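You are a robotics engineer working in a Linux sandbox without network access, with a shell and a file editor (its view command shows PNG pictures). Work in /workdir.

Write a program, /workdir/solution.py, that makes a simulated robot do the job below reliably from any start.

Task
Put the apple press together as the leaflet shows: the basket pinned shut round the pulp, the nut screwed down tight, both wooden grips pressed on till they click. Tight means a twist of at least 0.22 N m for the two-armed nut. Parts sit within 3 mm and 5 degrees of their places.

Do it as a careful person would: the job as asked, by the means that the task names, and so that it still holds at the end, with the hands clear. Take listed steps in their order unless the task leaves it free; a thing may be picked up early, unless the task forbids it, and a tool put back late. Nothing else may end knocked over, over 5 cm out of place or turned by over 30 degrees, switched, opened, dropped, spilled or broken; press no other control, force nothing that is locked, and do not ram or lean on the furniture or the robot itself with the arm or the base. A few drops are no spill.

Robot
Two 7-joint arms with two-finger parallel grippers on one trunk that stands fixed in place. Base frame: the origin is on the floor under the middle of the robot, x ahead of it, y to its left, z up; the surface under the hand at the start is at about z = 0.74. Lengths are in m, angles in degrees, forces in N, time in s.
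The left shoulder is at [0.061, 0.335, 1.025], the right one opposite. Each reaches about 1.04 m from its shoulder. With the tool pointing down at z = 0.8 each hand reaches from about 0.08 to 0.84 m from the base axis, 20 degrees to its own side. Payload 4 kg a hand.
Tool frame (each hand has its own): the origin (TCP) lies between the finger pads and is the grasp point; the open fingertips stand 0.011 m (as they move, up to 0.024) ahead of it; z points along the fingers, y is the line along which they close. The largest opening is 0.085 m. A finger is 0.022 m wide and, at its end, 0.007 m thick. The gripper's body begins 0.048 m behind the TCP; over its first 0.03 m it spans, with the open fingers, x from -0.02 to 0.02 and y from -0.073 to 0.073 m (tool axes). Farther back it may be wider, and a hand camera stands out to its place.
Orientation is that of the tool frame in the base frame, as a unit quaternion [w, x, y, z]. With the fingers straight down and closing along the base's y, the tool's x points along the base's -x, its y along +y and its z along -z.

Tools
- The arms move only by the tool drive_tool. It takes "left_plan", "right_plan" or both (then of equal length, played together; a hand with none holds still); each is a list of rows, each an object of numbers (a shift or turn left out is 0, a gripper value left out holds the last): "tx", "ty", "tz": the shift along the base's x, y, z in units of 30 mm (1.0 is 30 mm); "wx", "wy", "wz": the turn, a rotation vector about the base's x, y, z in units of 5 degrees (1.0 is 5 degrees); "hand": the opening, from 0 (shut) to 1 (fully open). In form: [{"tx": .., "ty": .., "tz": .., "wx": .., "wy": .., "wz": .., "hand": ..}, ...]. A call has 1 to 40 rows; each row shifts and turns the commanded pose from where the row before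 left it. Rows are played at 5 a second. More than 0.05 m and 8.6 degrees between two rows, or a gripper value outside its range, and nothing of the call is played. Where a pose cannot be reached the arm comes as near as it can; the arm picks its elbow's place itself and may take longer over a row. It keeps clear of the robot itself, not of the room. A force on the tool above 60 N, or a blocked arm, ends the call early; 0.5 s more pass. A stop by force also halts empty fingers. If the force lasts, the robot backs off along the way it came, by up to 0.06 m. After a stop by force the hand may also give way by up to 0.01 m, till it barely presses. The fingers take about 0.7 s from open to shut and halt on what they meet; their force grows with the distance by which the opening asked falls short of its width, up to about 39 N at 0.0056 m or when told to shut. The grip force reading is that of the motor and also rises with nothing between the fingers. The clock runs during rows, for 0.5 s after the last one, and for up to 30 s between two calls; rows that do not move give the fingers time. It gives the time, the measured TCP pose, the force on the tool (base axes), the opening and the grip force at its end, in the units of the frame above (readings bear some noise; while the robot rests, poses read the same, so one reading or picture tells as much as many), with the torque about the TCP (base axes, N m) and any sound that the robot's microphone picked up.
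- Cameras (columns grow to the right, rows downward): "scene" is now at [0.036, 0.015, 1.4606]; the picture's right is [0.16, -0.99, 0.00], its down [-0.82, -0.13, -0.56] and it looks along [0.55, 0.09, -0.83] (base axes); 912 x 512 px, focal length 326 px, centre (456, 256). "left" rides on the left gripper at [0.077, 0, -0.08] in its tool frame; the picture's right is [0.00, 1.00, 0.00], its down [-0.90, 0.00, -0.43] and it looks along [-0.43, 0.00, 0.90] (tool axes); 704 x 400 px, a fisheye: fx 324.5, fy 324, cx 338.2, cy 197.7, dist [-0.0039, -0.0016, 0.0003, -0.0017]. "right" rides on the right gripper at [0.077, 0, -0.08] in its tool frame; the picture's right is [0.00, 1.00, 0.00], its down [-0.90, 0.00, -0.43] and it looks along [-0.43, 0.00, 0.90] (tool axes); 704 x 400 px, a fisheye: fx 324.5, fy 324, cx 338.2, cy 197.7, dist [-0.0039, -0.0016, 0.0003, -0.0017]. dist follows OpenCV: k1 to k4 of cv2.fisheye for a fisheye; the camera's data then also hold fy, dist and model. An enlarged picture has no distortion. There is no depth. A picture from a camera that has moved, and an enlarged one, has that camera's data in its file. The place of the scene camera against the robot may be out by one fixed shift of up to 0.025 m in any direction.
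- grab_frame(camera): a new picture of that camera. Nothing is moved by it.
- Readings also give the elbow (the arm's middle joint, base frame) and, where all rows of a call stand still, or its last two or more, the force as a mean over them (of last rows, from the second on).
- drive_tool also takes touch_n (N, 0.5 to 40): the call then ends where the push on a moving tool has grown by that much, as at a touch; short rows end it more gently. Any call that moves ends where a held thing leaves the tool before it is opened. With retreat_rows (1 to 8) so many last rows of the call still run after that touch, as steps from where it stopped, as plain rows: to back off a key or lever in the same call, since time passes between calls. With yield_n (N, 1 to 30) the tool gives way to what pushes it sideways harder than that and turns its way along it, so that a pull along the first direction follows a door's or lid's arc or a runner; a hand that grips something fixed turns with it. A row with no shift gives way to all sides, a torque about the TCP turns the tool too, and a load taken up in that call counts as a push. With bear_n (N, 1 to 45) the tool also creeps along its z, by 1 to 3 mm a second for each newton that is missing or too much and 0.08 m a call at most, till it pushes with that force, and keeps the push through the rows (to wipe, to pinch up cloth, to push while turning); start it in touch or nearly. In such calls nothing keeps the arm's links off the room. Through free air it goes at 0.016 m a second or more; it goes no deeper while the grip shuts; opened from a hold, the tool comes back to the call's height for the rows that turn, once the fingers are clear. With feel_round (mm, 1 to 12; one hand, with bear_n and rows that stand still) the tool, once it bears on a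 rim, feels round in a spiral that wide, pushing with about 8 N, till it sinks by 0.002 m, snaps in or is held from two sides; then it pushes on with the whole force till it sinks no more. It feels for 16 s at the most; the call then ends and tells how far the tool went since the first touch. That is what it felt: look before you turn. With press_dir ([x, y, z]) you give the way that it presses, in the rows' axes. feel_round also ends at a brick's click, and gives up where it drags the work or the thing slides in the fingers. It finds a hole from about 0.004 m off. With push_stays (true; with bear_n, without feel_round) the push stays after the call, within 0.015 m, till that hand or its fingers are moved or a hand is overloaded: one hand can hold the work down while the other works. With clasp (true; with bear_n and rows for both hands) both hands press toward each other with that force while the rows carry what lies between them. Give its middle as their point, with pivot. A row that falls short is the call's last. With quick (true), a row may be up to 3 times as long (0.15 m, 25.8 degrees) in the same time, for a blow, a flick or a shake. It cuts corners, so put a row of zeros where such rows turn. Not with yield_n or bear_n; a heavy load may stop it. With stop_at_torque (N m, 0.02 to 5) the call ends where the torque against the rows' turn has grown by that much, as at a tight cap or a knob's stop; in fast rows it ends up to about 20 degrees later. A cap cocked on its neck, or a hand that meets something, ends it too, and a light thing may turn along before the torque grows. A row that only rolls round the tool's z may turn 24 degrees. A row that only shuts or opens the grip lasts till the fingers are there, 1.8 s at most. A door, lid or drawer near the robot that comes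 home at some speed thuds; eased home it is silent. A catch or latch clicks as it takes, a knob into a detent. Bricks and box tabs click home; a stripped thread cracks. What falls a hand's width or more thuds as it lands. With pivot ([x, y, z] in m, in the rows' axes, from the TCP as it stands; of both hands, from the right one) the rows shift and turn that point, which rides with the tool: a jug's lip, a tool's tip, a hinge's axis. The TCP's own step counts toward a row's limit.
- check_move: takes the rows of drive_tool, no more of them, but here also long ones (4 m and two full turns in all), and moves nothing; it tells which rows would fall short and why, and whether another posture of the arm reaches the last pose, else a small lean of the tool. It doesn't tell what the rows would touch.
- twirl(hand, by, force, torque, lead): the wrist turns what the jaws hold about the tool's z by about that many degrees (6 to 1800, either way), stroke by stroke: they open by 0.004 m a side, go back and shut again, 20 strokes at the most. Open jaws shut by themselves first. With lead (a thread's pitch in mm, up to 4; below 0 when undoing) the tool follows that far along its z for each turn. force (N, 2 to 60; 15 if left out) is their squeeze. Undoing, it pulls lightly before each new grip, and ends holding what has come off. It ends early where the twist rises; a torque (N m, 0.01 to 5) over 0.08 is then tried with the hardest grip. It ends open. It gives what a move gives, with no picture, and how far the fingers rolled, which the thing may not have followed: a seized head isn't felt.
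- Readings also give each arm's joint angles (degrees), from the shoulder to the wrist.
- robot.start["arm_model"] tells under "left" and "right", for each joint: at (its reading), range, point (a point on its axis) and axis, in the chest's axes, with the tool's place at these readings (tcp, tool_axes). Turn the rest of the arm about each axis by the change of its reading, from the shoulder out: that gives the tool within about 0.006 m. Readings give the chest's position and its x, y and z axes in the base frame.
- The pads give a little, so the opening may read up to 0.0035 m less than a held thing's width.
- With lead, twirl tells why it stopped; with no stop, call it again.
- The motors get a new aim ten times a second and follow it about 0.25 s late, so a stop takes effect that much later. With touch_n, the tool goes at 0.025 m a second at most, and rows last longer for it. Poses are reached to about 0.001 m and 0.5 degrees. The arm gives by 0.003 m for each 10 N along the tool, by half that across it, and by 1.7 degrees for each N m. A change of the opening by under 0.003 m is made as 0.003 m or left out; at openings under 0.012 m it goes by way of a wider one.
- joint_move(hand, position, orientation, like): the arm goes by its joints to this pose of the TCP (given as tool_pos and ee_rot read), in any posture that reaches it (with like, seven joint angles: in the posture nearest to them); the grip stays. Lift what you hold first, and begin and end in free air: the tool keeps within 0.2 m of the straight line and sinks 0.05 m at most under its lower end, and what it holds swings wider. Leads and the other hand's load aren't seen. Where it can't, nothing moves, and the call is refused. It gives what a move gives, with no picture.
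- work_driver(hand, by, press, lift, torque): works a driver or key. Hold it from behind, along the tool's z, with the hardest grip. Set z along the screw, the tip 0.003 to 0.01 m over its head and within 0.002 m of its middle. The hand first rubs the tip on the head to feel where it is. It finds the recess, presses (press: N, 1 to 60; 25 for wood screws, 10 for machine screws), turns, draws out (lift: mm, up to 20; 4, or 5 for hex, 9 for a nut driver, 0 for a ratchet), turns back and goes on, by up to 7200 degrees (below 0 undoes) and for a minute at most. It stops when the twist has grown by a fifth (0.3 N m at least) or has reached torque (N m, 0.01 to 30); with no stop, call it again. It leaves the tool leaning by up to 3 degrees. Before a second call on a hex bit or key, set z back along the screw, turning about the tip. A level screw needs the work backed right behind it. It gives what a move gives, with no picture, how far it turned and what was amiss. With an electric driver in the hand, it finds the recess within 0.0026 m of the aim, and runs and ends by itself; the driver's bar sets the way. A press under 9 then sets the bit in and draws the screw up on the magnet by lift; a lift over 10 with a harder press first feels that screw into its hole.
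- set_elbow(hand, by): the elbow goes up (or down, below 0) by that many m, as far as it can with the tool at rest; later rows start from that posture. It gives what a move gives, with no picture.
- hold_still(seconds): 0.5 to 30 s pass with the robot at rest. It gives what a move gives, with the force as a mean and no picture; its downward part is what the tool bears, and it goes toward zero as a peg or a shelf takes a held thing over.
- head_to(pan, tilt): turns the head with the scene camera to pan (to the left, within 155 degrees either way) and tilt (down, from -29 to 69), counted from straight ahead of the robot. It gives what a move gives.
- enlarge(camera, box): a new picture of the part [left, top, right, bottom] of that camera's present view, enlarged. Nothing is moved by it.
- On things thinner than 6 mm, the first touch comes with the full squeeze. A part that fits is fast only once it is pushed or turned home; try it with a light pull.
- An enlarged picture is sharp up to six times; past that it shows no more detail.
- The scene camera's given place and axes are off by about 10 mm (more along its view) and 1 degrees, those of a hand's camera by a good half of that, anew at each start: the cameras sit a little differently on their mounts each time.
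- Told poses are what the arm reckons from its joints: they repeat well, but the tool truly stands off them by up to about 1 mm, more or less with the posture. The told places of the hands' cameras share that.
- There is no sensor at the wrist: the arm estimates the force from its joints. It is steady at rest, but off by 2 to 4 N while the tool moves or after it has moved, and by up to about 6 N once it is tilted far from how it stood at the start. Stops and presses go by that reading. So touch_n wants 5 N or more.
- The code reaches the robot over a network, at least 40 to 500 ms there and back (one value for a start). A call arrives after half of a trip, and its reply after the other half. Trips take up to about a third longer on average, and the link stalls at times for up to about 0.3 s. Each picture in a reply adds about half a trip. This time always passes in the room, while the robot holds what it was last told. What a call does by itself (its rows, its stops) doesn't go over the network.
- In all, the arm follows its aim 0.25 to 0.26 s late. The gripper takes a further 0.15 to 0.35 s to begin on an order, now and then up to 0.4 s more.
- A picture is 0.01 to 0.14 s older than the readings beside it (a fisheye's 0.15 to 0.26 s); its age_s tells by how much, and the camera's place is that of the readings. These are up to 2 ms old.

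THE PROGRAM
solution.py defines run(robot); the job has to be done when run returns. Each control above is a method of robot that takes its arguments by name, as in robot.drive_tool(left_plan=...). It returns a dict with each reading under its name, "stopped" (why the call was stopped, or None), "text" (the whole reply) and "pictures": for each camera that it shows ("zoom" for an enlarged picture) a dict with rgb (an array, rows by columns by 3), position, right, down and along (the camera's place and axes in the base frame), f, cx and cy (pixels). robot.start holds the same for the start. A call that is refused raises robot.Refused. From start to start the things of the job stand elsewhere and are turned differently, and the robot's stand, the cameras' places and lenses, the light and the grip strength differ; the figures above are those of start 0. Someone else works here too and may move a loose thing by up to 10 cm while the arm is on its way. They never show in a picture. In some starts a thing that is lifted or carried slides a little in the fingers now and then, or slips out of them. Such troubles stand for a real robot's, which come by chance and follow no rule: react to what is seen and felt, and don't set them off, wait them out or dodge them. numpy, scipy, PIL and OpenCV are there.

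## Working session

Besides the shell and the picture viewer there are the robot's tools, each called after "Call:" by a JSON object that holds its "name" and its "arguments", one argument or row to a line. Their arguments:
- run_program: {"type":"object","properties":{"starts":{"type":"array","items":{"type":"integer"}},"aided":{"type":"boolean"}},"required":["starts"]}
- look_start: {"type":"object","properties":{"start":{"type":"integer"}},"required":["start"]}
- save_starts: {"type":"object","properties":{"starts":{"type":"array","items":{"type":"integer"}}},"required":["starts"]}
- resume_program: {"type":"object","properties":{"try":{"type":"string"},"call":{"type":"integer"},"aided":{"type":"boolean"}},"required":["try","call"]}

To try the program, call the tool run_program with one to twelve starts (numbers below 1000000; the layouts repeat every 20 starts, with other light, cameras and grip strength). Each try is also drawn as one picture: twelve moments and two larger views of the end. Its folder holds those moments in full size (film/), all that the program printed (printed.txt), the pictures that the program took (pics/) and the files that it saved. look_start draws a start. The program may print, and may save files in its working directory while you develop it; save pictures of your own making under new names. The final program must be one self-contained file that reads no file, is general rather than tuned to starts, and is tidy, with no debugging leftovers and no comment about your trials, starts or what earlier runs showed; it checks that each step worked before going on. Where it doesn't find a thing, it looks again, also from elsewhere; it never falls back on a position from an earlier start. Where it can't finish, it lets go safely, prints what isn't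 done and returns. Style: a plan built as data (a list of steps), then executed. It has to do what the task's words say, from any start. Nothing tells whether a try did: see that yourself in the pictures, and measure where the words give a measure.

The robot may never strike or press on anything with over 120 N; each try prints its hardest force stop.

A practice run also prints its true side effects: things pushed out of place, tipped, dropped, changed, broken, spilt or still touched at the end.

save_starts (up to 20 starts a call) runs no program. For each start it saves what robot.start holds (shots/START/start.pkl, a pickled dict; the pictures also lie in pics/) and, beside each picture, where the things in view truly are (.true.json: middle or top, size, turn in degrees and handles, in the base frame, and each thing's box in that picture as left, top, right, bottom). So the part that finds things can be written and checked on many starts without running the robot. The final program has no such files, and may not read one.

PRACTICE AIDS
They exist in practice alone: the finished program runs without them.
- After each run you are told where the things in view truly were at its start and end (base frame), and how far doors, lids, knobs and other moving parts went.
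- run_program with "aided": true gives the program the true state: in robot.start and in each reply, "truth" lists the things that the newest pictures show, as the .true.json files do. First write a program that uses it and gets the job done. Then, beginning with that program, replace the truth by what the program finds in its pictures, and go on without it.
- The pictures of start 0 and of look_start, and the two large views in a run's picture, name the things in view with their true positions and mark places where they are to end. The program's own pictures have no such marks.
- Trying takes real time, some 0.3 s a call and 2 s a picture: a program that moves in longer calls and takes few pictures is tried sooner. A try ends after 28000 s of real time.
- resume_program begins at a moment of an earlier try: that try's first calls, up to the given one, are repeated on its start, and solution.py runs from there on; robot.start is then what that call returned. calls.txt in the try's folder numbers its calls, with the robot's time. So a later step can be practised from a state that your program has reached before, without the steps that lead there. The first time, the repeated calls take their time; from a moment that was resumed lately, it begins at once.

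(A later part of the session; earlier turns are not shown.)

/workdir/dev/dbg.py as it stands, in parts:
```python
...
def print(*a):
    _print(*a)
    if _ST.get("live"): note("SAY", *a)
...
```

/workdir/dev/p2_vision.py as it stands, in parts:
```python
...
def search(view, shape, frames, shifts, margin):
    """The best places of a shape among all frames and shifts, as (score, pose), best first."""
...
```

Call:
{"name": "run_program", "arguments": {
  "starts": [70,71,72,73,74,75,76,77,79,86,81,98],
  "aided": true
}}

```text
start 70: the program ran to its end; ended at 887 s after 394 calls; force stops 0; side effects: none; picture: runs/032_start70/film.png
truly, at the start (base frame, m): iron press pan middle [0.419, 0.083, 0.83], turned -79.0 degrees; basket half with black eyes middle [0.524, 0.339, 0.783], turned -76.0 degrees; basket half with red eyes middle [0.349, 0.343, 0.783], turned 104.0 degrees; pressing disc middle [0.567, -0.133, 0.756], turned -85.0 degrees; thick steel washer middle [0.442, -0.257, 0.744], turned -96.0 degrees; brass-headed pin middle [0.412, 0.515, 0.771], turned -100.0 degrees; dark spacer block middle [0.449, -0.075, 0.747], turned -87.0 degrees; brass-headed pin middle [0.585, 0.509, 0.771], turned -78.0 degrees; dark spacer block middle [0.455, -0.158, 0.747], turned -96.0 degrees; two-armed nut middle [0.357, -0.145, 0.76], turned -127.0 degrees; wooden grip middle [0.588, -0.238, 0.761], turned -65.0 degrees; wooden grip middle [0.555, -0.332, 0.761], turned -118.0 degrees; leaflet middle [0.794, 0.006, 0.873], turned -92.0 degrees; pin holder middle [0.585, 0.509, 0.758], turned -78.0 degrees; pin holder middle [0.412, 0.515, 0.758], turned -100.0 degrees
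truly, at the end (base frame, m): iron press pan middle [0.419, 0.083, 0.83], turned -80.0 degrees; basket half with black eyes middle [0.461, 0.09, 0.813], turned -80.0 degrees; basket half with red eyes middle [0.405, 0.08, 0.813], turned 100.0 degrees; pressing disc middle [0.433, 0.085, 0.846], turned -41.0 degrees; thick steel washer middle [0.433, 0.085, 0.896], turned -68.0 degrees; brass-headed pin middle [0.418, 0.163, 0.838], turned 146.0 degrees; dark spacer block middle [0.433, 0.086, 0.884], turned -104.0 degrees; brass-headed pin middle [0.447, 0.006, 0.838], turned -180.0 degrees; dark spacer block middle [0.432, 0.085, 0.869], turned -84.0 degrees; two-armed nut middle [0.433, 0.085, 0.92], turned -154.0 degrees; wooden grip middle [0.479, 0.108, 0.941], turned 37.0 degrees; wooden grip middle [0.386, 0.062, 0.941], turned -76.0 degrees; pin holder middle [0.412, 0.515, 0.758], turned -100.0 degrees; pin holder middle [0.585, 0.509, 0.758], turned -78.0 degrees
The press is put together.

start 71: the program ran to its end; ended at 1029 s after 431 calls; force stops 0; side effects: none; picture: runs/032_start71/film.png
truly, at the start (base frame, m): iron press pan middle [0.436, 0.118, 0.83], turned -79.0 degrees; basket half with black eyes middle [0.582, 0.336, 0.783], turned -103.0 degrees; basket half with red eyes middle [0.458, 0.346, 0.783], turned 85.0 degrees; pressing disc middle [0.569, -0.135, 0.756], turned -99.0 degrees; thick steel washer middle [0.445, -0.23, 0.744], turned -90.0 degrees; brass-headed pin middle [0.355, 0.468, 0.771], turned -115.0 degrees; dark spacer block middle [0.459, -0.049, 0.747], turned -88.0 degrees; brass-headed pin middle [0.638, 0.489, 0.771], turned -88.0 degrees; dark spacer block middle [0.459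, -0.123, 0.747], turned -84.0 degrees; two-armed nut middle [0.36, -0.114, 0.76], turned -90.0 degrees; wooden grip middle [0.676, -0.177, 0.761], turned -129.0 degrees; wooden grip middle [0.59, -0.247, 0.761], turned -94.0 degrees
truly, at the end (base frame, m): iron press pan middle [0.436, 0.118, 0.83], turned -80.0 degrees; basket half with black eyes middle [0.477, 0.124, 0.813], turned -80.0 degrees; basket half with red eyes middle [0.422, 0.115, 0.813], turned 100.0 degrees; pressing disc middle [0.45, 0.12, 0.846], turned 20.0 degrees; thick steel washer middle [0.45, 0.121, 0.896], turned -50.0 degrees; brass-headed pin middle [0.463, 0.041, 0.838], turned 138.0 degrees; dark spacer block middle [0.449, 0.12, 0.884], turned -76.0 degrees; brass-headed pin middle [0.435, 0.198, 0.838], turned 175.0 degrees; dark spacer block middle [0.45, 0.12, 0.869], turned -75.0 degrees; two-armed nut middle [0.449, 0.12, 0.92], turned -140.0 degrees; wooden grip middle [0.489, 0.154, 0.941], turned -142.0 degrees; wooden grip middle [0.409, 0.087, 0.941], turned -47.0 degrees; pin holder middle [0.355, 0.468, 0.758], turned -115.0 degrees; pin holder middle [0.638, 0.489, 0.758], turned -88.0 degrees
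The press is put together.

start 72: the program ran to its end; ended at 1103 s after 495 calls; force stops 0; side effects: none; picture: runs/032_start72/film.png
truly, at the start (base frame, m): iron press pan middle [0.45, 0.098, 0.83], turned -91.0 degrees; basket half with black eyes middle [0.65, 0.337, 0.783], turned -64.0 degrees; basket half with red eyes middle [0.338, 0.332, 0.783], turned 88.0 degrees; pressing disc middle [0.552, -0.118, 0.756], turned -98.0 degrees; thick steel washer middle [0.383, -0.207, 0.744], turned -56.0 degrees; brass-headed pin middle [0.532, 0.386, 0.771], turned -84.0 degrees; dark spacer block middle [0.381, -0.04, 0.747], turned -86.0 degrees; brass-headed pin middle [0.669, 0.489, 0.771], turned -83.0 degrees; dark spacer block middle [0.444, -0.127, 0.747], turned -85.0 degrees; two-armed nut middle [0.305, -0.1, 0.76], turned -76.0 degrees; wooden grip middle [0.531, -0.237, 0.761], turned -86.0 degrees; wooden grip middle [0.554, -0.33, 0.761], turned -53.0 degrees; pin holder middle [0.532, 0.386, 0.758], turned -84.0 degrees; leaflet middle [0.742, -0.013, 0.873], turned -86.0 degrees
truly, at the end (base frame, m): iron press pan middle [0.449, 0.098, 0.83], turned -92.0 degrees; basket half with black eyes middle [0.491, 0.097, 0.813], turned -91.0 degrees; basket half with red eyes middle [0.435, 0.098, 0.813], turned 89.0 degrees; pressing disc middle [0.463, 0.097, 0.846], turned -93.0 degrees; thick steel washer middle [0.464, 0.098, 0.896], turned -29.0 degrees; brass-headed pin middle [0.462, 0.018, 0.838], turned 33.0 degrees; dark spacer block middle [0.462, 0.098, 0.884], turned -148.0 degrees; brass-headed pin middle [0.465, 0.177, 0.838], turned -168.0 degrees; dark spacer block middle [0.463, 0.098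, 0.869], turned -75.0 degrees; two-armed nut middle [0.463, 0.098, 0.92], turned -151.0 degrees; wooden grip middle [0.508, 0.123, 0.941], turned -122.0 degrees; wooden grip middle [0.417, 0.073, 0.941], turned -33.0 degrees; pin holder middle [0.532, 0.387, 0.758], turned -84.0 degrees
Setback: the first pin slipped out of the fingers.
Setback: the second spacer isn't where it was.
The press is put together.

start 73: the program ran to its end; ended at 1128 s after 425 calls; force stops 0; side effects: none; picture: runs/032_start73/film.png
truly, at the start (base frame, m): iron press pan middle [0.53, 0.089, 0.83], turned -93.0 degrees; basket half with black eyes middle [0.538, 0.343, 0.783], turned -113.0 degrees; basket half with red eyes middle [0.379, 0.351, 0.783], turned 86.0 degrees; pressing disc middle [0.562, -0.104, 0.756], turned -84.0 degrees; thick steel washer middle [0.4, -0.211, 0.744], turned -88.0 degrees; brass-headed pin middle [0.469, 0.515, 0.771], turned -118.0 degrees; dark spacer block middle [0.362, -0.021, 0.747], turned -100.0 degrees; brass-headed pin middle [0.656, 0.501, 0.771], turned -84.0 degrees; dark spacer block middle [0.399, -0.124, 0.747], turned -95.0 degrees; two-armed nut middle [0.325, -0.137, 0.76], turned -92.0 degrees; wooden grip middle [0.606, -0.235, 0.761], turned -76.0 degrees; wooden grip middle [0.654, -0.237, 0.761], turned -101.0 degrees; leaflet middle [0.787, 0.089, 0.873], turned -98.0 degrees
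truly, at the end (base frame, m): iron press pan middle [0.529, 0.089, 0.83], turned -95.0 degrees; basket half with black eyes middle [0.571, 0.085, 0.813], turned -95.0 degrees; basket half with red eyes middle [0.515, 0.091, 0.813], turned 85.0 degrees; pressing disc middle [0.543, 0.088, 0.846], turned -157.0 degrees; thick steel washer middle [0.543, 0.089, 0.896], turned -82.0 degrees; brass-headed pin middle [0.536, 0.008, 0.838], turned 123.0 degrees; dark spacer block middle [0.543, 0.089, 0.869], turned -67.0 degrees; brass-headed pin middle [0.55, 0.167, 0.838], turned 164.0 degrees; dark spacer block middle [0.543, 0.089, 0.884], turned -68.0 degrees; two-armed nut middle [0.543, 0.088, 0.92], turned -140.0 degrees; wooden grip middle [0.583, 0.122, 0.941], turned 6.0 degrees; wooden grip middle [0.503, 0.055, 0.941], turned -66.0 degrees; pin holder middle [0.468, 0.515, 0.758], turned -118.0 degrees; pin holder middle [0.656, 0.501, 0.758], turned -84.0 degrees
Setback: the fingers missed the black-eyed half.
The press is put together.

start 74: the program ran to its end; ended at 945 s after 420 calls; force stops 0; side effects: none; picture: runs/032_start74/film.png
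truly, at the start (base frame, m): iron press pan middle [0.491, 0.072, 0.83], turned -95.0 degrees; basket half with black eyes middle [0.606, 0.346, 0.783], turned -72.0 degrees; basket half with red eyes middle [0.365, 0.347, 0.783], turned 90.0 degrees; pressing disc middle [0.57, -0.136, 0.756], turned -82.0 degrees; thick steel washer middle [0.464, -0.28, 0.744], turned -53.0 degrees; brass-headed pin middle [0.458, 0.375, 0.771], turned -71.0 degrees; dark spacer block middle [0.437, -0.077, 0.747], turned -98.0 degrees; brass-headed pin middle [0.475, 0.515, 0.771], turned -76.0 degrees; dark spacer block middle [0.447, -0.175, 0.747], turned -88.0 degrees; two-armed nut middle [0.333, -0.114, 0.76], turned -99.0 degrees; wooden grip middle [0.53, -0.228, 0.761], turned -110.0 degrees; wooden grip middle [0.636, -0.31, 0.761], turned -112.0 degrees; leaflet middle [0.826, 0.112, 0.873], turned -87.0 degrees; pin holder middle [0.458, 0.375, 0.758], turned -71.0 degrees
truly, at the end (base frame, m): iron press pan middle [0.491, 0.073, 0.83], turned -96.0 degrees; basket half with black eyes middle [0.532, 0.069, 0.813], turned -97.0 degrees; basket half with red eyes middle [0.477, 0.075, 0.813], turned 83.0 degrees; pressing disc middle [0.505, 0.071, 0.846], turned -147.0 degrees; thick steel washer middle [0.505, 0.073, 0.896], turned -45.0 degrees; brass-headed pin middle [0.495, -0.007, 0.838], turned -173.0 degrees; dark spacer block middle [0.505, 0.073, 0.884], turned -56.0 degrees; brass-headed pin middle [0.514, 0.151, 0.838], turned 162.0 degrees; dark spacer block middle [0.504, 0.072, 0.869], turned -75.0 degrees; two-armed nut middle [0.505, 0.072, 0.92], turned -157.0 degrees; wooden grip middle [0.552, 0.092, 0.941], turned -17.0 degrees;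 wooden grip middle [0.457, 0.051, 0.941], turned -52.0 degrees; pin holder middle [0.475, 0.514, 0.758], turned -76.0 degrees; pin holder middle [0.458, 0.375, 0.758], turned -71.0 degrees
Setback: the fingers missed the washer.
The press is put together.

start 75: the program ran to its end; ended at 932 s after 395 calls; force stops 0; side effects: none; picture: runs/032_start75/film.png
truly, at the start (base frame, m): iron press pan middle [0.476, 0.099, 0.83], turned -117.0 degrees; basket half with black eyes middle [0.547, 0.337, 0.783], turned -81.0 degrees; basket half with red eyes middle [0.345, 0.354, 0.783], turned 89.0 degrees; pressing disc middle [0.604, -0.111, 0.756], turned -98.0 degrees; thick steel washer middle [0.371, -0.138, 0.744], turned -90.0 degrees; brass-headed pin middle [0.357, 0.516, 0.771], turned -73.0 degrees; dark spacer block middle [0.451, -0.081, 0.747], turned -83.0 degrees; brass-headed pin middle [0.448, 0.446, 0.771], turned -104.0 degrees; dark spacer block middle [0.476, -0.191, 0.747], turned -71.0 degrees; two-armed nut middle [0.294, -0.027, 0.76], turned -86.0 degrees; wooden grip middle [0.48, -0.269, 0.761], turned -121.0 degrees; wooden grip middle [0.632, -0.267, 0.761], turned -99.0 degrees; pin holder middle [0.448, 0.446, 0.758], turned -104.0 degrees
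truly, at the end (base frame, m): iron press pan middle [0.476, 0.1, 0.83], turned -121.0 degrees; basket half with black eyes middle [0.512, 0.079, 0.813], turned -120.0 degrees; basket half with red eyes middle [0.464, 0.108, 0.813], turned 60.0 degrees; pressing disc middle [0.488, 0.094, 0.846], turned -94.0 degrees; thick steel washer middle [0.489, 0.094, 0.896], turned -76.0 degrees; brass-headed pin middle [0.528, 0.163, 0.838], turned -55.0 degrees; dark spacer block middle [0.488, 0.094, 0.884], turned -65.0 degrees; brass-headed pin middle [0.447, 0.025, 0.838], turned -81.0 degrees; dark spacer block middle [0.489, 0.094, 0.869], turned -83.0 degrees; two-armed nut middle [0.488, 0.093, 0.92], turned -152.0 degrees; wooden grip middle [0.534, 0.118, 0.941], turned -155.0 degrees; wooden grip middle [0.442, 0.069, 0.941], turned -62.0 degrees; pin holder middle [0.357, 0.516, 0.758], turned -73.0 degrees; pin holder middle [0.448, 0.446, 0.758], turned -104.0 degrees
The press is put together.

start 76: the program ran to its end; ended at 891 s after 397 calls; force stops 0; side effects: none; picture: runs/032_start76/film.png
truly, at the start (base frame, m): iron press pan middle [0.507, 0.12, 0.83], turned -92.0 degrees; basket half with black eyes middle [0.538, 0.331, 0.783], turned -96.0 degrees; basket half with red eyes middle [0.395, 0.342, 0.783], turned 76.0 degrees; pressing disc middle [0.567, -0.126, 0.756], turned -88.0 degrees; thick steel washer middle [0.374, -0.199, 0.744], turned -98.0 degrees; brass-headed pin middle [0.459, 0.506, 0.771], turned -101.0 degrees; dark spacer block middle [0.415, -0.023, 0.747], turned -119.0 degrees; brass-headed pin middle [0.592, 0.52, 0.771], turned -128.0 degrees; dark spacer block middle [0.45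, -0.196, 0.747], turned -117.0 degrees; two-armed nut middle [0.302, -0.022, 0.76], turned -96.0 degrees; wooden grip middle [0.595, -0.23, 0.761], turned -114.0 degrees; wooden grip middle [0.584, -0.292, 0.761], turned -107.0 degrees; pin holder middle [0.459, 0.506, 0.758], turned -101.0 degrees; leaflet middle [0.768, 0.004, 0.873], turned -89.0 degrees; pin holder middle [0.592, 0.52, 0.758], turned -128.0 degrees
truly, at the end (base frame, m): iron press pan middle [0.507, 0.121, 0.83], turned -94.0 degrees; basket half with black eyes middle [0.548, 0.117, 0.813], turned -94.0 degrees; basket half with red eyes middle [0.492, 0.121, 0.813], turned 86.0 degrees; pressing disc middle [0.52, 0.119, 0.846], turned -26.0 degrees; thick steel washer middle [0.521, 0.12, 0.896], turned -116.0 degrees; brass-headed pin middle [0.514, 0.039, 0.838], turned 134.0 degrees; dark spacer block middle [0.521, 0.119, 0.884], turned -102.0 degrees; brass-headed pin middle [0.525, 0.199, 0.838], turned 120.0 degrees; dark spacer block middle [0.52, 0.119, 0.869], turned -122.0 degrees; two-armed nut middle [0.52, 0.12, 0.92], turned -65.0 degrees; wooden grip middle [0.542, 0.073, 0.941], turned -139.0 degrees; wooden grip middle [0.498, 0.167, 0.941], turned 1.0 degrees; pin holder middle [0.459, 0.506, 0.758], turned -101.0 degrees; pin holder middle [0.592, 0.52, 0.758], turned -128.0 degrees
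The press is put together.

start 77: the program ran to its end; ended at 1156 s after 485 calls; force stops 0; side effects: none; picture: runs/032_start77/film.png
truly, at the start (base frame, m): iron press pan middle [0.499, 0.123, 0.83], turned -93.0 degrees; basket half with black eyes middle [0.513, 0.347, 0.783], turned -83.0 degrees; basket half with red eyes middle [0.397, 0.347, 0.783], turned 91.0 degrees; pressing disc middle [0.555, -0.107, 0.756], turned -94.0 degrees; thick steel washer middle [0.337, -0.234, 0.744], turned -107.0 degrees; brass-headed pin middle [0.42, 0.515, 0.771], turned -98.0 degrees; dark spacer block middle [0.421, -0.047, 0.747], turned -89.0 degrees; brass-headed pin middle [0.545, 0.513, 0.771], turned -67.0 degrees; dark spacer block middle [0.405, -0.176, 0.747], turned -93.0 degrees; two-armed nut middle [0.289, -0.016, 0.76], turned -88.0 degrees; wooden grip middle [0.526, -0.204, 0.761], turned -90.0 degrees; wooden grip middle [0.499, -0.279, 0.761], turned -124.0 degrees; leaflet middle [0.782, 0.195, 0.873], turned -105.0 degrees; pin holder middle [0.545, 0.513, 0.758], turned -67.0 degrees; pin holder middle [0.42, 0.515, 0.758], turned -98.0 degrees
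truly, at the end (base frame, m): iron press pan middle [0.499, 0.123, 0.83], turned -93.0 degrees; basket half with black eyes middle [0.541, 0.12, 0.813], turned -93.0 degrees; basket half with red eyes middle [0.484, 0.123, 0.813], turned 87.0 degrees; pressing disc middle [0.513, 0.123, 0.846], turned -108.0 degrees; thick steel washer middle [0.512, 0.123, 0.896], turned -103.0 degrees; brass-headed pin middle [0.517, 0.201, 0.838], turned 137.0 degrees; dark spacer block middle [0.512, 0.123, 0.869], turned -56.0 degrees; brass-headed pin middle [0.508, 0.042, 0.838], turned 64.0 degrees; dark spacer block middle [0.513, 0.123, 0.884], turned -67.0 degrees; two-armed nut middle [0.512, 0.123, 0.92], turned -49.0 degrees; wooden grip middle [0.547, 0.084, 0.941], turned -127.0 degrees; wooden grip middle [0.478, 0.162, 0.941], turned -14.0 degrees; pin holder middle [0.42, 0.515, 0.758], turned -98.0 degrees; pin holder middle [0.545, 0.512, 0.758], turned -67.0 degrees
Setback: the red-eyed half isn't where it was.
Setback: the first pin slipped out of the fingers.
Setback: the washer slipped out of the fingers.
The press is put together.

start 79: the program ran to its end; ended at 996 s after 416 calls; force stops 0; side effects: none; picture: runs/032_start79/film.png
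truly, at the start (base frame, m): iron press pan middle [0.475, 0.084, 0.83], turned -85.0 degrees; basket half with black eyes middle [0.518, 0.328, 0.783], turned -101.0 degrees; basket half with red eyes middle [0.393, 0.345, 0.783], turned 83.0 degrees; pressing disc middle [0.555, -0.097, 0.756], turned -96.0 degrees; thick steel washer middle [0.414, -0.27, 0.744], turned -105.0 degrees; brass-headed pin middle [0.448, 0.492, 0.771], turned -95.0 degrees; dark spacer block middle [0.375, -0.095, 0.747], turned -105.0 degrees; brass-headed pin middle [0.646, 0.476, 0.771], turned -106.0 degrees; dark spacer block middle [0.41, -0.175, 0.747], turned -69.0 degrees; two-armed nut middle [0.304, -0.116, 0.76], turned -87.0 degrees; wooden grip middle [0.655, -0.217, 0.761], turned -62.0 degrees; wooden grip middle [0.543, -0.207, 0.761], turned -64.0 degrees; leaflet middle [0.764, 0.217, 0.873], turned -91.0 degrees
truly, at the end (base frame, m): iron press pan middle [0.475, 0.084, 0.83], turned -87.0 degrees; basket half with black eyes middle [0.517, 0.085, 0.813], turned -88.0 degrees; basket half with red eyes middle [0.461, 0.082, 0.813], turned 92.0 degrees; pressing disc middle [0.489, 0.085, 0.846], turned -177.0 degrees; thick steel washer middle [0.489, 0.084, 0.896], turned -72.0 degrees; brass-headed pin middle [0.492, 0.004, 0.838], turned 156.0 degrees; dark spacer block middle [0.489, 0.084, 0.884], turned -171.0 degrees; brass-headed pin middle [0.485, 0.163, 0.838], turned 156.0 degrees; dark spacer block middle [0.489, 0.084, 0.869], turned -66.0 degrees; two-armed nut middle [0.489, 0.085, 0.92], turned -164.0 degrees; wooden grip middle [0.539, 0.099, 0.941], turned -79.0 degrees; wooden grip middle [0.439, 0.07, 0.941], turned -39.0 degrees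; pin holder middle [0.448, 0.492, 0.758], turned -95.0 degrees; pin holder middle [0.646, 0.476, 0.758], turned -106.0 degrees
Setback: the fingers missed the second spacer.
The press is put together.

start 86: the program ran to its end; ended at 1050 s after 432 calls; force stops 0; side effects: none; picture: runs/032_start86/film.png
truly, at the start (base frame, m): iron press pan middle [0.444, 0.064, 0.83], turned -88.0 degrees; basket half with black eyes middle [0.567, 0.305, 0.783], turned -93.0 degrees; basket half with red eyes middle [0.34, 0.278, 0.783], turned 85.0 degrees; pressing disc middle [0.569, -0.127, 0.756], turned -109.0 degrees; thick steel washer middle [0.436, -0.218, 0.744], turned -108.0 degrees; brass-headed pin middle [0.484, 0.428, 0.771], turned -89.0 degrees; dark spacer block middle [0.441, -0.073, 0.747], turned -97.0 degrees; brass-headed pin middle [0.417, 0.501, 0.771], turned -104.0 degrees; dark spacer block middle [0.433, -0.149, 0.747], turned -101.0 degrees; two-armed nut middle [0.359, -0.168, 0.76], turned -85.0 degrees; wooden grip middle [0.589, -0.259, 0.761], turned -118.0 degrees; wooden grip middle [0.497, -0.302, 0.761], turned -111.0 degrees; pin holder middle [0.484, 0.428, 0.758], turned -89.0 degrees
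truly, at the end (base frame, m): iron press pan middle [0.443, 0.065, 0.83], turned -93.0 degrees; basket half with black eyes middle [0.484, 0.062, 0.813], turned -93.0 degrees; basket half with red eyes middle [0.427, 0.065, 0.813], turned 87.0 degrees; pressing disc middle [0.456, 0.065, 0.846], turned -104.0 degrees; thick steel washer middle [0.457, 0.065, 0.896], turned -95.0 degrees; brass-headed pin middle [0.453, -0.016, 0.838], turned 164.0 degrees; dark spacer block middle [0.455, 0.065, 0.884], turned -92.0 degrees; brass-headed pin middle [0.459, 0.143, 0.838], turned 136.0 degrees; dark spacer block middle [0.456, 0.065, 0.869], turned -90.0 degrees; two-armed nut middle [0.456, 0.065, 0.92], turned -172.0 degrees; wooden grip middle [0.405, 0.057, 0.941], turned -68.0 degrees; wooden grip middle [0.508, 0.072, 0.941], turned -69.0 degrees; pin holder middle [0.417, 0.501, 0.758], turned -104.0 degrees; pin holder middle [0.484, 0.428, 0.758], turned -89.0 degrees
The press is put together.

start 81: the program ran to its end; ended at 982 s after 415 calls; force stops 0; side effects: none; picture: runs/032_start81/film.png
truly, at the start (base frame, m): iron press pan middle [0.433, 0.087, 0.83], turned -92.0 degrees; basket half with black eyes middle [0.586, 0.322, 0.783], turned -106.0 degrees; basket half with red eyes middle [0.359, 0.367, 0.783], turned 106.0 degrees; pressing disc middle [0.591, -0.087, 0.756], turned -90.0 degrees; thick steel washer middle [0.411, -0.263, 0.744], turned -121.0 degrees; brass-headed pin middle [0.47, 0.403, 0.771], turned -105.0 degrees; dark spacer block middle [0.454, -0.056, 0.747], turned -81.0 degrees; brass-headed pin middle [0.445, 0.514, 0.771], turned -105.0 degrees; dark spacer block middle [0.396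, -0.136, 0.747], turned -78.0 degrees; two-armed nut middle [0.314, -0.128, 0.76], turned -82.0 degrees; wooden grip middle [0.649, -0.19, 0.761], turned -107.0 degrees; wooden grip middle [0.476, -0.255, 0.761], turned -65.0 degrees; pin holder middle [0.47, 0.403, 0.758], turned -105.0 degrees; leaflet middle [0.811, 0.093, 0.873], turned -76.0 degrees; pin holder middle [0.445, 0.514, 0.758], turned -105.0 degrees
truly, at the end (base frame, m): iron press pan middle [0.433, 0.087, 0.83], turned -92.0 degrees; basket half with black eyes middle [0.474, 0.084, 0.813], turned -92.0 degrees; basket half with red eyes middle [0.418, 0.087, 0.813], turned 88.0 degrees; pressing disc middle [0.447, 0.087, 0.846], turned -59.0 degrees; thick steel washer middle [0.447, 0.086, 0.896], turned -80.0 degrees; brass-headed pin middle [0.443, 0.005, 0.838], turned 143.0 degrees; dark spacer block middle [0.447, 0.087, 0.869], turned -170.0 degrees; brass-headed pin middle [0.45, 0.166, 0.838], turned 136.0 degrees; dark spacer block middle [0.447, 0.086, 0.884], turned -63.0 degrees; two-armed nut middle [0.447, 0.087, 0.92], turned -168.0 degrees; wooden grip middle [0.396, 0.075, 0.941], turned -66.0 degrees; wooden grip middle [0.497, 0.098, 0.941], turned 134.0 degrees; pin holder middle [0.445, 0.514, 0.758], turned -105.0 degrees; pin holder middle [0.47, 0.403, 0.758], turned -105.0 degrees
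Setback: the first grip slipped out of the fingers.
The press is put together.

start 98: the program ran to its end; ended at 940 s after 449 calls; force stops 0; side effects: none; picture: runs/032_start98/film.png
truly, at the start (base frame, m): iron press pan middle [0.486, 0.102, 0.83], turned -69.0 degrees; basket half with black eyes middle [0.531, 0.351, 0.783], turned -91.0 degrees; basket half with red eyes middle [0.412, 0.336, 0.783], turned 90.0 degrees; pressing disc middle [0.573, -0.121, 0.756], turned -92.0 degrees; thick steel washer middle [0.503, -0.227, 0.744], turned -98.0 degrees; brass-headed pin middle [0.351, 0.511, 0.771], turned -93.0 degrees; dark spacer block middle [0.451, -0.066, 0.747], turned -83.0 degrees; brass-headed pin middle [0.671, 0.398, 0.771], turned -74.0 degrees; dark spacer block middle [0.402, -0.169, 0.747], turned -99.0 degrees; two-armed nut middle [0.318, -0.115, 0.76], turned -95.0 degrees; wooden grip middle [0.647, -0.242, 0.761], turned -64.0 degrees; wooden grip middle [0.42, -0.247, 0.761], turned -78.0 degrees; pin holder middle [0.671, 0.398, 0.758], turned -74.0 degrees; leaflet middle [0.786, 0.065, 0.873], turned -79.0 degrees; pin holder middle [0.351, 0.511, 0.758], turned -93.0 degrees
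truly, at the end (base frame, m): iron press pan middle [0.486, 0.102, 0.83], turned -70.0 degrees; basket half with black eyes middle [0.526, 0.116, 0.813], turned -70.0 degrees; basket half with red eyes middle [0.473, 0.096, 0.813], turned 110.0 degrees; pressing disc middle [0.499, 0.108, 0.846], turned -37.0 degrees; thick steel washer middle [0.5, 0.107, 0.896], turned -57.0 degrees; brass-headed pin middle [0.471, 0.181, 0.838], turned 162.0 degrees; dark spacer block middle [0.499, 0.108, 0.869], turned -58.0 degrees; brass-headed pin middle [0.526, 0.03, 0.838], turned -153.0 degrees; dark spacer block middle [0.499, 0.107, 0.884], turned -94.0 degrees; two-armed nut middle [0.499, 0.107, 0.92], turned -144.0 degrees; wooden grip middle [0.541, 0.137, 0.941], turned -25.0 degrees; wooden grip middle [0.457, 0.077, 0.941], turned -45.0 degrees; pin holder middle [0.351, 0.51, 0.758], turned -93.0 degrees
Setback: the second grip slipped out of the fingers.
The press is put together.
```

```bash
cd /workdir/dev; cat > t31.py <<'E'
import glob,re,pickle,numpy as np,sys
for d in sorted(glob.glob('/workdir/runs/0*_start*')):
    n=int(d.split('/')[-1][:3])
    if n<int(sys.argv[1]): continue
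    try: L=open(d+'/log.txt').read().split('\n')
    except: continue
    pan=None
    for i,l in enumerate(L):
        m=re.search(r'PAN q [0-9.]+ \[ *([-0-9.]+) +([-0-9.]+)',l)
        if m: pan=np.array([float(m[1]),float(m[2])])
        if 'SAY Setback' in l and 'slipped' in l:
            mv=[x for x in L[max(i-8,0):i] if ' drive ' in x][-1]; p=np.array(re.search(r'\[([^\]]*)\]',mv)[1].split(),float)
            key=l.split('the ')[1].split(' slipped')[0]; k={'pin':'brass','half':'half'}.get(key.split()[-1],key.split()[-1])
            t=[x for x in L[i-3:i+60] if 'TRUTH' in x and k in x]
            q=np.array(re.search(r'\[([^\]]*)\]',t[0])[1].split(),float) if t else None
            print(d.split('/')[-1],key,'tool r %.0f z %.0f'%(np.linalg.norm(p[:2]-pan),p[2]),'' if q is None else 'landed r %.0f z %.0f %s'%(np.linalg.norm(q[:2]-pan),q[2],t[0].split(']')[1][:10]))
E
python t31.py 21
```

```text
024_start21 black-eyed half tool r 189 z 924 landed r 217 z 783  tilt 0 ya
024_start21 first pin tool r 90 z 933 landed r 145 z 747  tilt 90 y
024_start21 disc tool r 97 z 981 landed r 153 z 756  tilt 0 ya
024_start21 first spacer tool r 143 z 906 landed r 2 z 870  tilt 0 ya
024_start21 washer tool r 184 z 885 landed r 201 z 744  tilt 0 ya
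024_start21 nut tool r 175 z 948 landed r 208 z 755  tilt 90 y
024_start21 first grip tool r 188 z 928 landed r 174 z 751  tilt 86 y
024_start21 second grip tool r 196 z 797 landed r 274 z 751  tilt 86 y
024_start23 black-eyed half tool r 131 z 938 landed r 190 z 776  tilt 90 y
024_start23 disc tool r 158 z 982 landed r 178 z 756  tilt 0 ya
024_start23 first spacer tool r 105 z 962 landed r 166 z 747  tilt 0 ya
024_start23 second spacer tool r 181 z 885 landed r 216 z 747  tilt 0 ya
024_start23 washer tool r 52 z 964 landed r 256 z 744  tilt 180 
024_start23 second grip tool r 61 z 1005 landed r 133 z 761  tilt 180 
024_start24 red-eyed half tool r 181 z 930 landed r 232 z 783  tilt 0 ya
024_start24 first pin tool r 94 z 929 landed r 154 z 747  tilt 90 y
024_start24 first spacer tool r 183 z 844 landed r 233 z 747  tilt 0 ya
024_start24 second spacer tool r 184 z 962 landed r 163 z 747  tilt 0 ya
024_start25 black-eyed half tool r 152 z 974 landed r 202 z 775  tilt 90 y
024_start25 red-eyed half tool r 190 z 945 landed r 217 z 783  tilt 0 ya
024_start25 second pin tool r 190 z 859 landed r 269 z 747  tilt 90 y
024_start25 disc tool r 121 z 982 landed r 185 z 756  tilt 0 ya
024_start25 second spacer tool r 174 z 927 landed r 188 z 747  tilt 0 ya
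024_start25 washer tool r 178 z 930 landed r 182 z 744  tilt 0 ya
024_start25 nut tool r 178 z 908 landed r 191 z 760  tilt 0 ya
024_start25 first grip tool r 183 z 892 landed r 185 z 751  tilt 86 y
024_start26 red-eyed half tool r 176 z 967 landed r 200 z 783  tilt 0 ya
024_start26 second pin tool r 193 z 853 landed r 295 z 747  tilt 90 y
024_start26 disc tool r 83 z 982 landed r 143 z 756  tilt 0 ya
024_start26 second spacer tool r 73 z 963 landed r 143 z 747  tilt 0 ya
024_start26 washer tool r 228 z 827 landed r 325 z 744  tilt 0 ya
024_start26 first grip tool r 104 z 998 landed r 256 z 751  tilt 87 y
024_start26 second grip tool r 176 z 1000 landed r 179 z 751  tilt 87 y
024_start28 first pin tool r 195 z 894 landed r 272 z 747  tilt 90 y
024_start28 second pin tool r 116 z 926 landed r 148 z 747  tilt 90 y
024_start28 first spacer tool r 178 z 961 landed r 179 z 756  tilt 21 y
024_start28 first grip tool r 267 z 799 landed r 356 z 761  tilt 0 ya
024_start29 black-eyed half tool r 217 z 888 landed r 279 z 783  tilt 0 ya
024_start29 first pin tool r 251 z 860 landed r 331 z 747  tilt 90 y
024_start29 second pin tool r 304 z 860 landed r 410 z 747  tilt 90 y
024_start29 disc tool r 89 z 980 landed r 190 z 756  tilt 0 ya
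024_start29 first spacer tool r 175 z 962 landed r 182 z 747  tilt 0 ya
024_start29 washer tool r 196 z 793 landed r 291 z 744  tilt 0 ya
024_start29 nut tool r 74 z 968 landed r 231 z 755  tilt 90 y
024_start29 first grip tool r 177 z 945 landed r 183 z 761  tilt 0 ya
024_start29 second grip tool r 236 z 800 landed r 318 z 761  tilt 0 ya
024_start31 black-eyed half tool r 197 z 908 landed r 230 z 783  tilt 0 ya
024_start31 red-eyed half tool r 191 z 929 
024_start31 first pin tool r 202 z 871 landed r 297 z 747  tilt 90 y
024_start31 second pin tool r 322 z 853 landed r 80 z 838  tilt 0 ya
024_start31 first spacer tool r 107 z 962 landed r 186 z 762  tilt 0 ya
024_start31 nut tool r 109 z 967 landed r 173 z 760  tilt 0 ya
024_start31 first grip tool r 193 z 926 landed r 204 z 751  tilt 86 y
024_start31 second grip tool r 189 z 927 landed r 196 z 761  tilt 0 ya
024_start32 black-eyed half tool r 207 z 888 landed r 267 z 783  tilt 0 ya
024_start32 red-eyed half tool r 119 z 967 landed r 371 z 61  tilt 160 
024_start34 red-eyed half tool r 161 z 964 landed r 168 z 783  tilt 0 ya
024_start34 disc tool r 95 z 981 landed r 176 z 756  tilt 0 ya
024_start34 first spacer tool r 100 z 963 landed r 189 z 758  tilt 27 y
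024_start34 washer tool r 55 z 966 landed r 123 z 744  tilt 180 
024_start34 nut tool r 163 z 968 landed r 203 z 760  tilt 0 ya
024_start34 first grip tool r 85 z 1001 landed r 158 z 751  tilt 85 y
024_start34 second grip tool r 286 z 800 landed r 383 z 751  tilt 86 y
024_start35 second pin tool r 314 z 853 landed r 393 z 747  tilt 90 y
024_start35 disc tool r 66 z 982 landed r 144 z 756  tilt 0 ya
024_start35 washer tool r 187 z 858 landed r 227 z 744  tilt 0 ya
024_start35 first grip tool r 178 z 889 landed r 193 z 761  tilt 0 ya
024_start35 second grip tool r 65 z 999 landed r 146 z 751  tilt 86 y
024_start36 black-eyed half tool r 186 z 941 landed r 212 z 783  tilt 0 ya
024_start36 black-eyed half tool r 186 z 898 landed r 225 z 780  tilt 84 y
024_start36 black-eyed half tool r 256 z 834 landed r 254 z 775  tilt 90 y
024_start36 first pin tool r 202 z 859 landed r 287 z 747  tilt 90 y
024_start36 second pin tool r 180 z 893 landed r 228 z 747  tilt 90 y
024_start36 disc tool r 140 z 981 landed r 192 z 756  tilt 0 ya
024_start36 second spacer tool r 69 z 963 landed r 132 z 747  tilt 0 ya
024_start36 second grip tool r 277 z 806 landed r 375 z 761  tilt 0 ya
024_start36 second grip tool r 177 z 909 landed r 136 z 751  tilt 86 y
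025_start43 black-eyed half tool r 197 z 903 landed r 212 z 775  tilt 90 y
025_start45 disc tool r 183 z 882 landed r 179 z 756  tilt 0 ya
025_start45 second grip tool r 194 z 819 landed r 219 z 751  tilt 86 y
025_start49 first spacer tool r 167 z 961 landed r 162 z 747  tilt 0 ya
025_start49 washer tool r 181 z 864 landed r 193 z 746  tilt 173 
025_start49 second grip tool r 169 z 997 landed r 186 z 758  tilt 79 y
026_start54 second spacer tool r 253 z 778 landed r 1 z 885  tilt 0 ya
026_start54 nut tool r 205 z 788 landed r 247 z 760  tilt 0 ya
026_start54 first grip tool r 167 z 1001 landed r 137 z 753  tilt 82 y
026_start55 second spacer tool r 178 z 778 landed r 172 z 747  tilt 0 ya
026_start55 second grip tool r 185 z 933 landed r 238 z 751  tilt 86 y
027_start60 washer tool r 262 z 786 landed r 314 z 744  tilt 0 ya
027_start60 nut tool r 250 z 789 landed r 298 z 760  tilt 0 ya
027_start61 first spacer tool r 143 z 870 landed r 159 z 747  tilt 0 ya
027_start66 first pin tool r 215 z 860 landed r 250 z 749  tilt 89 y
027_start67 second pin tool r 121 z 927 landed r 143 z 764  tilt 138 
027_start67 washer tool r 306 z 785 landed r 266 z 744  tilt 0 ya
032_start72 first pin tool r 102 z 929 landed r 120 z 772  tilt 106 
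032_start77 first pin tool r 112 z 926 landed r 108 z 773  tilt 102 
032_start77 washer tool r 198 z 802 landed r 236 z 744  tilt 0 ya
032_start81 first grip tool r 250 z 799 landed r 294 z 751  tilt 87 y
032_start98 second grip tool r 192 z 896 landed r 249 z 751  tilt 87 y
```

```bash
cd /workdir/dev; cat > t32.py <<'E'
import glob,re,sys
for d in sorted(glob.glob('/workdir/runs/0*_start*')):
    n=int(d.split('/')[-1][:3])
    if n<int(sys.argv[1]): continue
    try: L=open(d+'/log.txt').read().split('\n')
    except: continue
    for i,l in enumerate(L):
        if 'SAY Setback' in l and 'slipped' not in l:
            j=max(k for k in range(i) if 'STEP' in L[k])
            moved=[x.split('TRUTH')[1][:50] for x in L[j:i] if 'TRUTH' in x and 'jar' not in x and 'leaflet' not in x]
            print(d.split('/')[-1],l.split('Setback:')[1],'|',moved[-1:] )
E
python t32.py 25
```

```text
025_start40  the fingers missed the first spacer. | [' dark spacer block [571. -70. 747.] tilt 0 yaw -69']
025_start42  the fingers missed the disc. | [' pressing disc [ 556. -181.  756.] tilt 0 yaw -85.']
025_start43  the black-eyed half has shifted in the fingers. | []
025_start43  the second pin isn't where it was. | []
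025_start43  the fingers missed the second spacer. | [' dark spacer block [490. -81. 747.] tilt 0 yaw -62']
025_start49  the fingers missed the black-eyed half. | [' basket half with black eyes [551. 417. 782.] tilt']
025_start51  the fingers missed the second spacer. | [' dark spacer block [ 458. -145.  747.] tilt 0 yaw ']
026_start37  the disc isn't where it was. | [' pressing disc [ 612. -116.  756.] tilt 0 yaw -95.']
026_start39  the fingers missed the black-eyed half. | [' basket half with black eyes [610. 290. 783.] tilt']
026_start52  the second spacer isn't where it was. | []
026_start52  the first grip isn't where it was. | [' wooden grip [ 502. -306.  761.] tilt 0 yaw -84.0 ']
026_start55  the red-eyed half has shifted in the fingers. | []
026_start56  the nut isn't where it was. | [' two-armed nut [296.  38. 760.] tilt 0 yaw -99.0 f']
026_start57  the disc isn't where it was. | [' pressing disc [ 592. -170.  756.] tilt 0 yaw -95.']
027_start58  the black-eyed half isn't where it was. | [' basket half with black eyes [573. 419. 783.] tilt']
027_start62  the nut isn't where it was. | []
027_start64  the fingers missed the first spacer. | [' dark spacer block [497. -89. 747.] tilt 0 yaw -64']
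027_start66  the fingers missed the disc. | [' pressing disc [ 619. -156.  756.] tilt 0 yaw -109']
027_start66  the fingers missed the second spacer. | []
027_start66  the fingers missed the second spacer. | []
027_start66  the fingers missed the second spacer. | []
027_start66  the fingers missed the second spacer. | []
027_start66  the fingers missed the second spacer. | []
027_start66  the fingers missed the second spacer. | []
027_start67  the fingers missed the washer. | [' thick steel washer [ 442. -154.  744.] tilt 0 yaw']
032_start72  the second spacer isn't where it was. | []
032_start73  the fingers missed the black-eyed half. | [' basket half with black eyes [460. 393. 783.] tilt']
032_start74  the fingers missed the washer. | [' thick steel washer [ 380. -266.  744.] tilt 0 yaw']
032_start77  the red-eyed half isn't where it was. | [' basket half with red eyes [388. 402. 783.] tilt 0']
032_start79  the fingers missed the second spacer. | [' dark spacer block [435. -65. 747.] tilt 0 yaw -96']
```

```bash
cd /workdir/dev; cat chaos.py; cat off.py; cat ends.py
```

```text
# ===== dev: forced drops =====
_CH = dict(p=0.6, lo=0.115, hi=9, done=set(), rng=None, names=None)
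_lower0, _drive0 = Bench.lower, Hand.drive
def _lower(s, seat):
    h, name = s.hand, s.hand.load.name
    if _CH["rng"] is None: _CH["rng"] = np.random.default_rng(int(h.robot.start["pictures"]["scene"]["rgb"].sum()) + _CH.get("seed", 0))
    if name not in _CH["done"] and (not _CH["names"] or name in _CH["names"]) and _CH["rng"].random() < _CH["p"]: _CH["armed"] = s
    _CH["done"].add(name)
    try: _lower0(s, seat)
    finally: _CH["armed"] = None
def _drive(h, rows, **o):
    b = _CH.get("armed")
    if b and h.load:
        _CH["armed"] = b if len(rows) == 40 else None
        P = h.load.middle + np.cumsum([[r.get(k, 0) * .03 for k in ("tx", "ty", "tz")] for r in rows], 0)
        d = np.linalg.norm(P[:, :2] - b.pan.frame[:2, 3], axis=1) - (0.04 if "half" in h.load.name and _CH["lo"] > .1 else 0)
        ok = [i for i in range(len(rows) - 2) if _CH["lo"] < d[min(i + 2, len(d) - 1)] < _CH["hi"]]
        if ok:
            k = int(_CH["rng"].choice(ok)); rows = [dict(r) for r in (rows + [{"tx": 0.}] * 6)[:min(k + 7, 40)]]
            rows[k]["hand"] = float((h.opening + .007) / WIDEST); rows[min(k + 4, len(rows) - 1)]["hand"] = 0.
            note("CHAOS", h.load.name, "row", k, np.round(P[k + 2] * 1000), "r %.0f" % (d[k + 2] * 1000))
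            part = h.load; _drive0(h, rows); h.load = None; part.known = False
            raise Trouble("the %s was dropped" % part.name)
    return _drive0(h, rows, **o)
Bench.lower, Hand.drive = _lower, _drive
from rp import *
from rp import _truth_frame,_ST
import json,types
def bench_at(s):
    st=pickle.load(open(f'/workdir/shots/{s}/start.pkl','rb'))
    b=Bench(types.SimpleNamespace(start=st))
    T={}
    for f in glob.glob(f'/workdir/shots/{s}/**/*.true.json',recursive=True):
        j=json.load(open(f)); j=j if isinstance(j,list) else j.get('things',j)
        for t in j: T[(t['name'],tuple(t['centre']))]=t
    for t in T.values():
        n,F=_truth_frame(t)
        if n:
            p=next((p for p in b.parts.values() if p.shape is globals()[n] and not p.known),None)
            if p: p.frame,p.known=F,True
    return b
SETS=[(a[0],a[1]) for t,f,a in PLAN if f is set_on]
def seat_it(b,name,seat,yaw=0):
    p=b.parts[name]; p.frame=b.seat_pose(seat); p.known=p.fitted=True
    if name=='nut': p.frame=b.pan.frame@at(0,0,160,yaw)
from rp import *
# ends.py RUN.START:call ...  -> the pictures taken at (or last before) those calls
ims=[]
for a in sys.argv[1:]:
    run,n=a.split(':'); st,R=rec(run); n=min(int(n),len(R))
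    while R[n-1][0]!='enlarge': n-=1
    im=dec(R[n-1][2])['pictures']['zoom']['rgb']; im=(255*(im/255.)**.75).astype(np.uint8).copy()
    cv2.putText(im,f'{run}:{n}',(10,40),0,1.2,(255,255,255),2); ims.append(im)
if os.path.exists('/tmp/a.png'): os.remove('/tmp/a.png')
sheet(ims,4,w=400,h=400)
```

```bash
cd /workdir; md5sum solution.py dev/final_v1.py; cat dev/p1_shapes.py dev/p2_vision.py dev/p3_motion.py dev/p4_job.py | md5sum; wc -l dev/p*.py; ls runs | tail -30
```

```text
8f40d94ce93c1ad4730830bb5e945cac  solution.py
bb4b8724be6d3b4562bd3adf4031129a  dev/final_v1.py
bb4b8724be6d3b4562bd3adf4031129a  -
  245 dev/p1_shapes.py
  221 dev/p2_vision.py
  220 dev/p3_motion.py
  730 dev/p4_job.py
   11 dev/probe66.py
 1427 total
027_start68
027_start69
027_start78
028_start66
029_start66
030_start66
031_start100
031_start101
031_start102
031_start103
031_start104
031_start105
031_start106
031_start107
031_start108
031_start109
031_start110
031_start111
032_start70
032_start71
032_start72
032_start73
032_start74
032_start75
032_start76
032_start77
032_start79
032_start81
032_start86
032_start98
```

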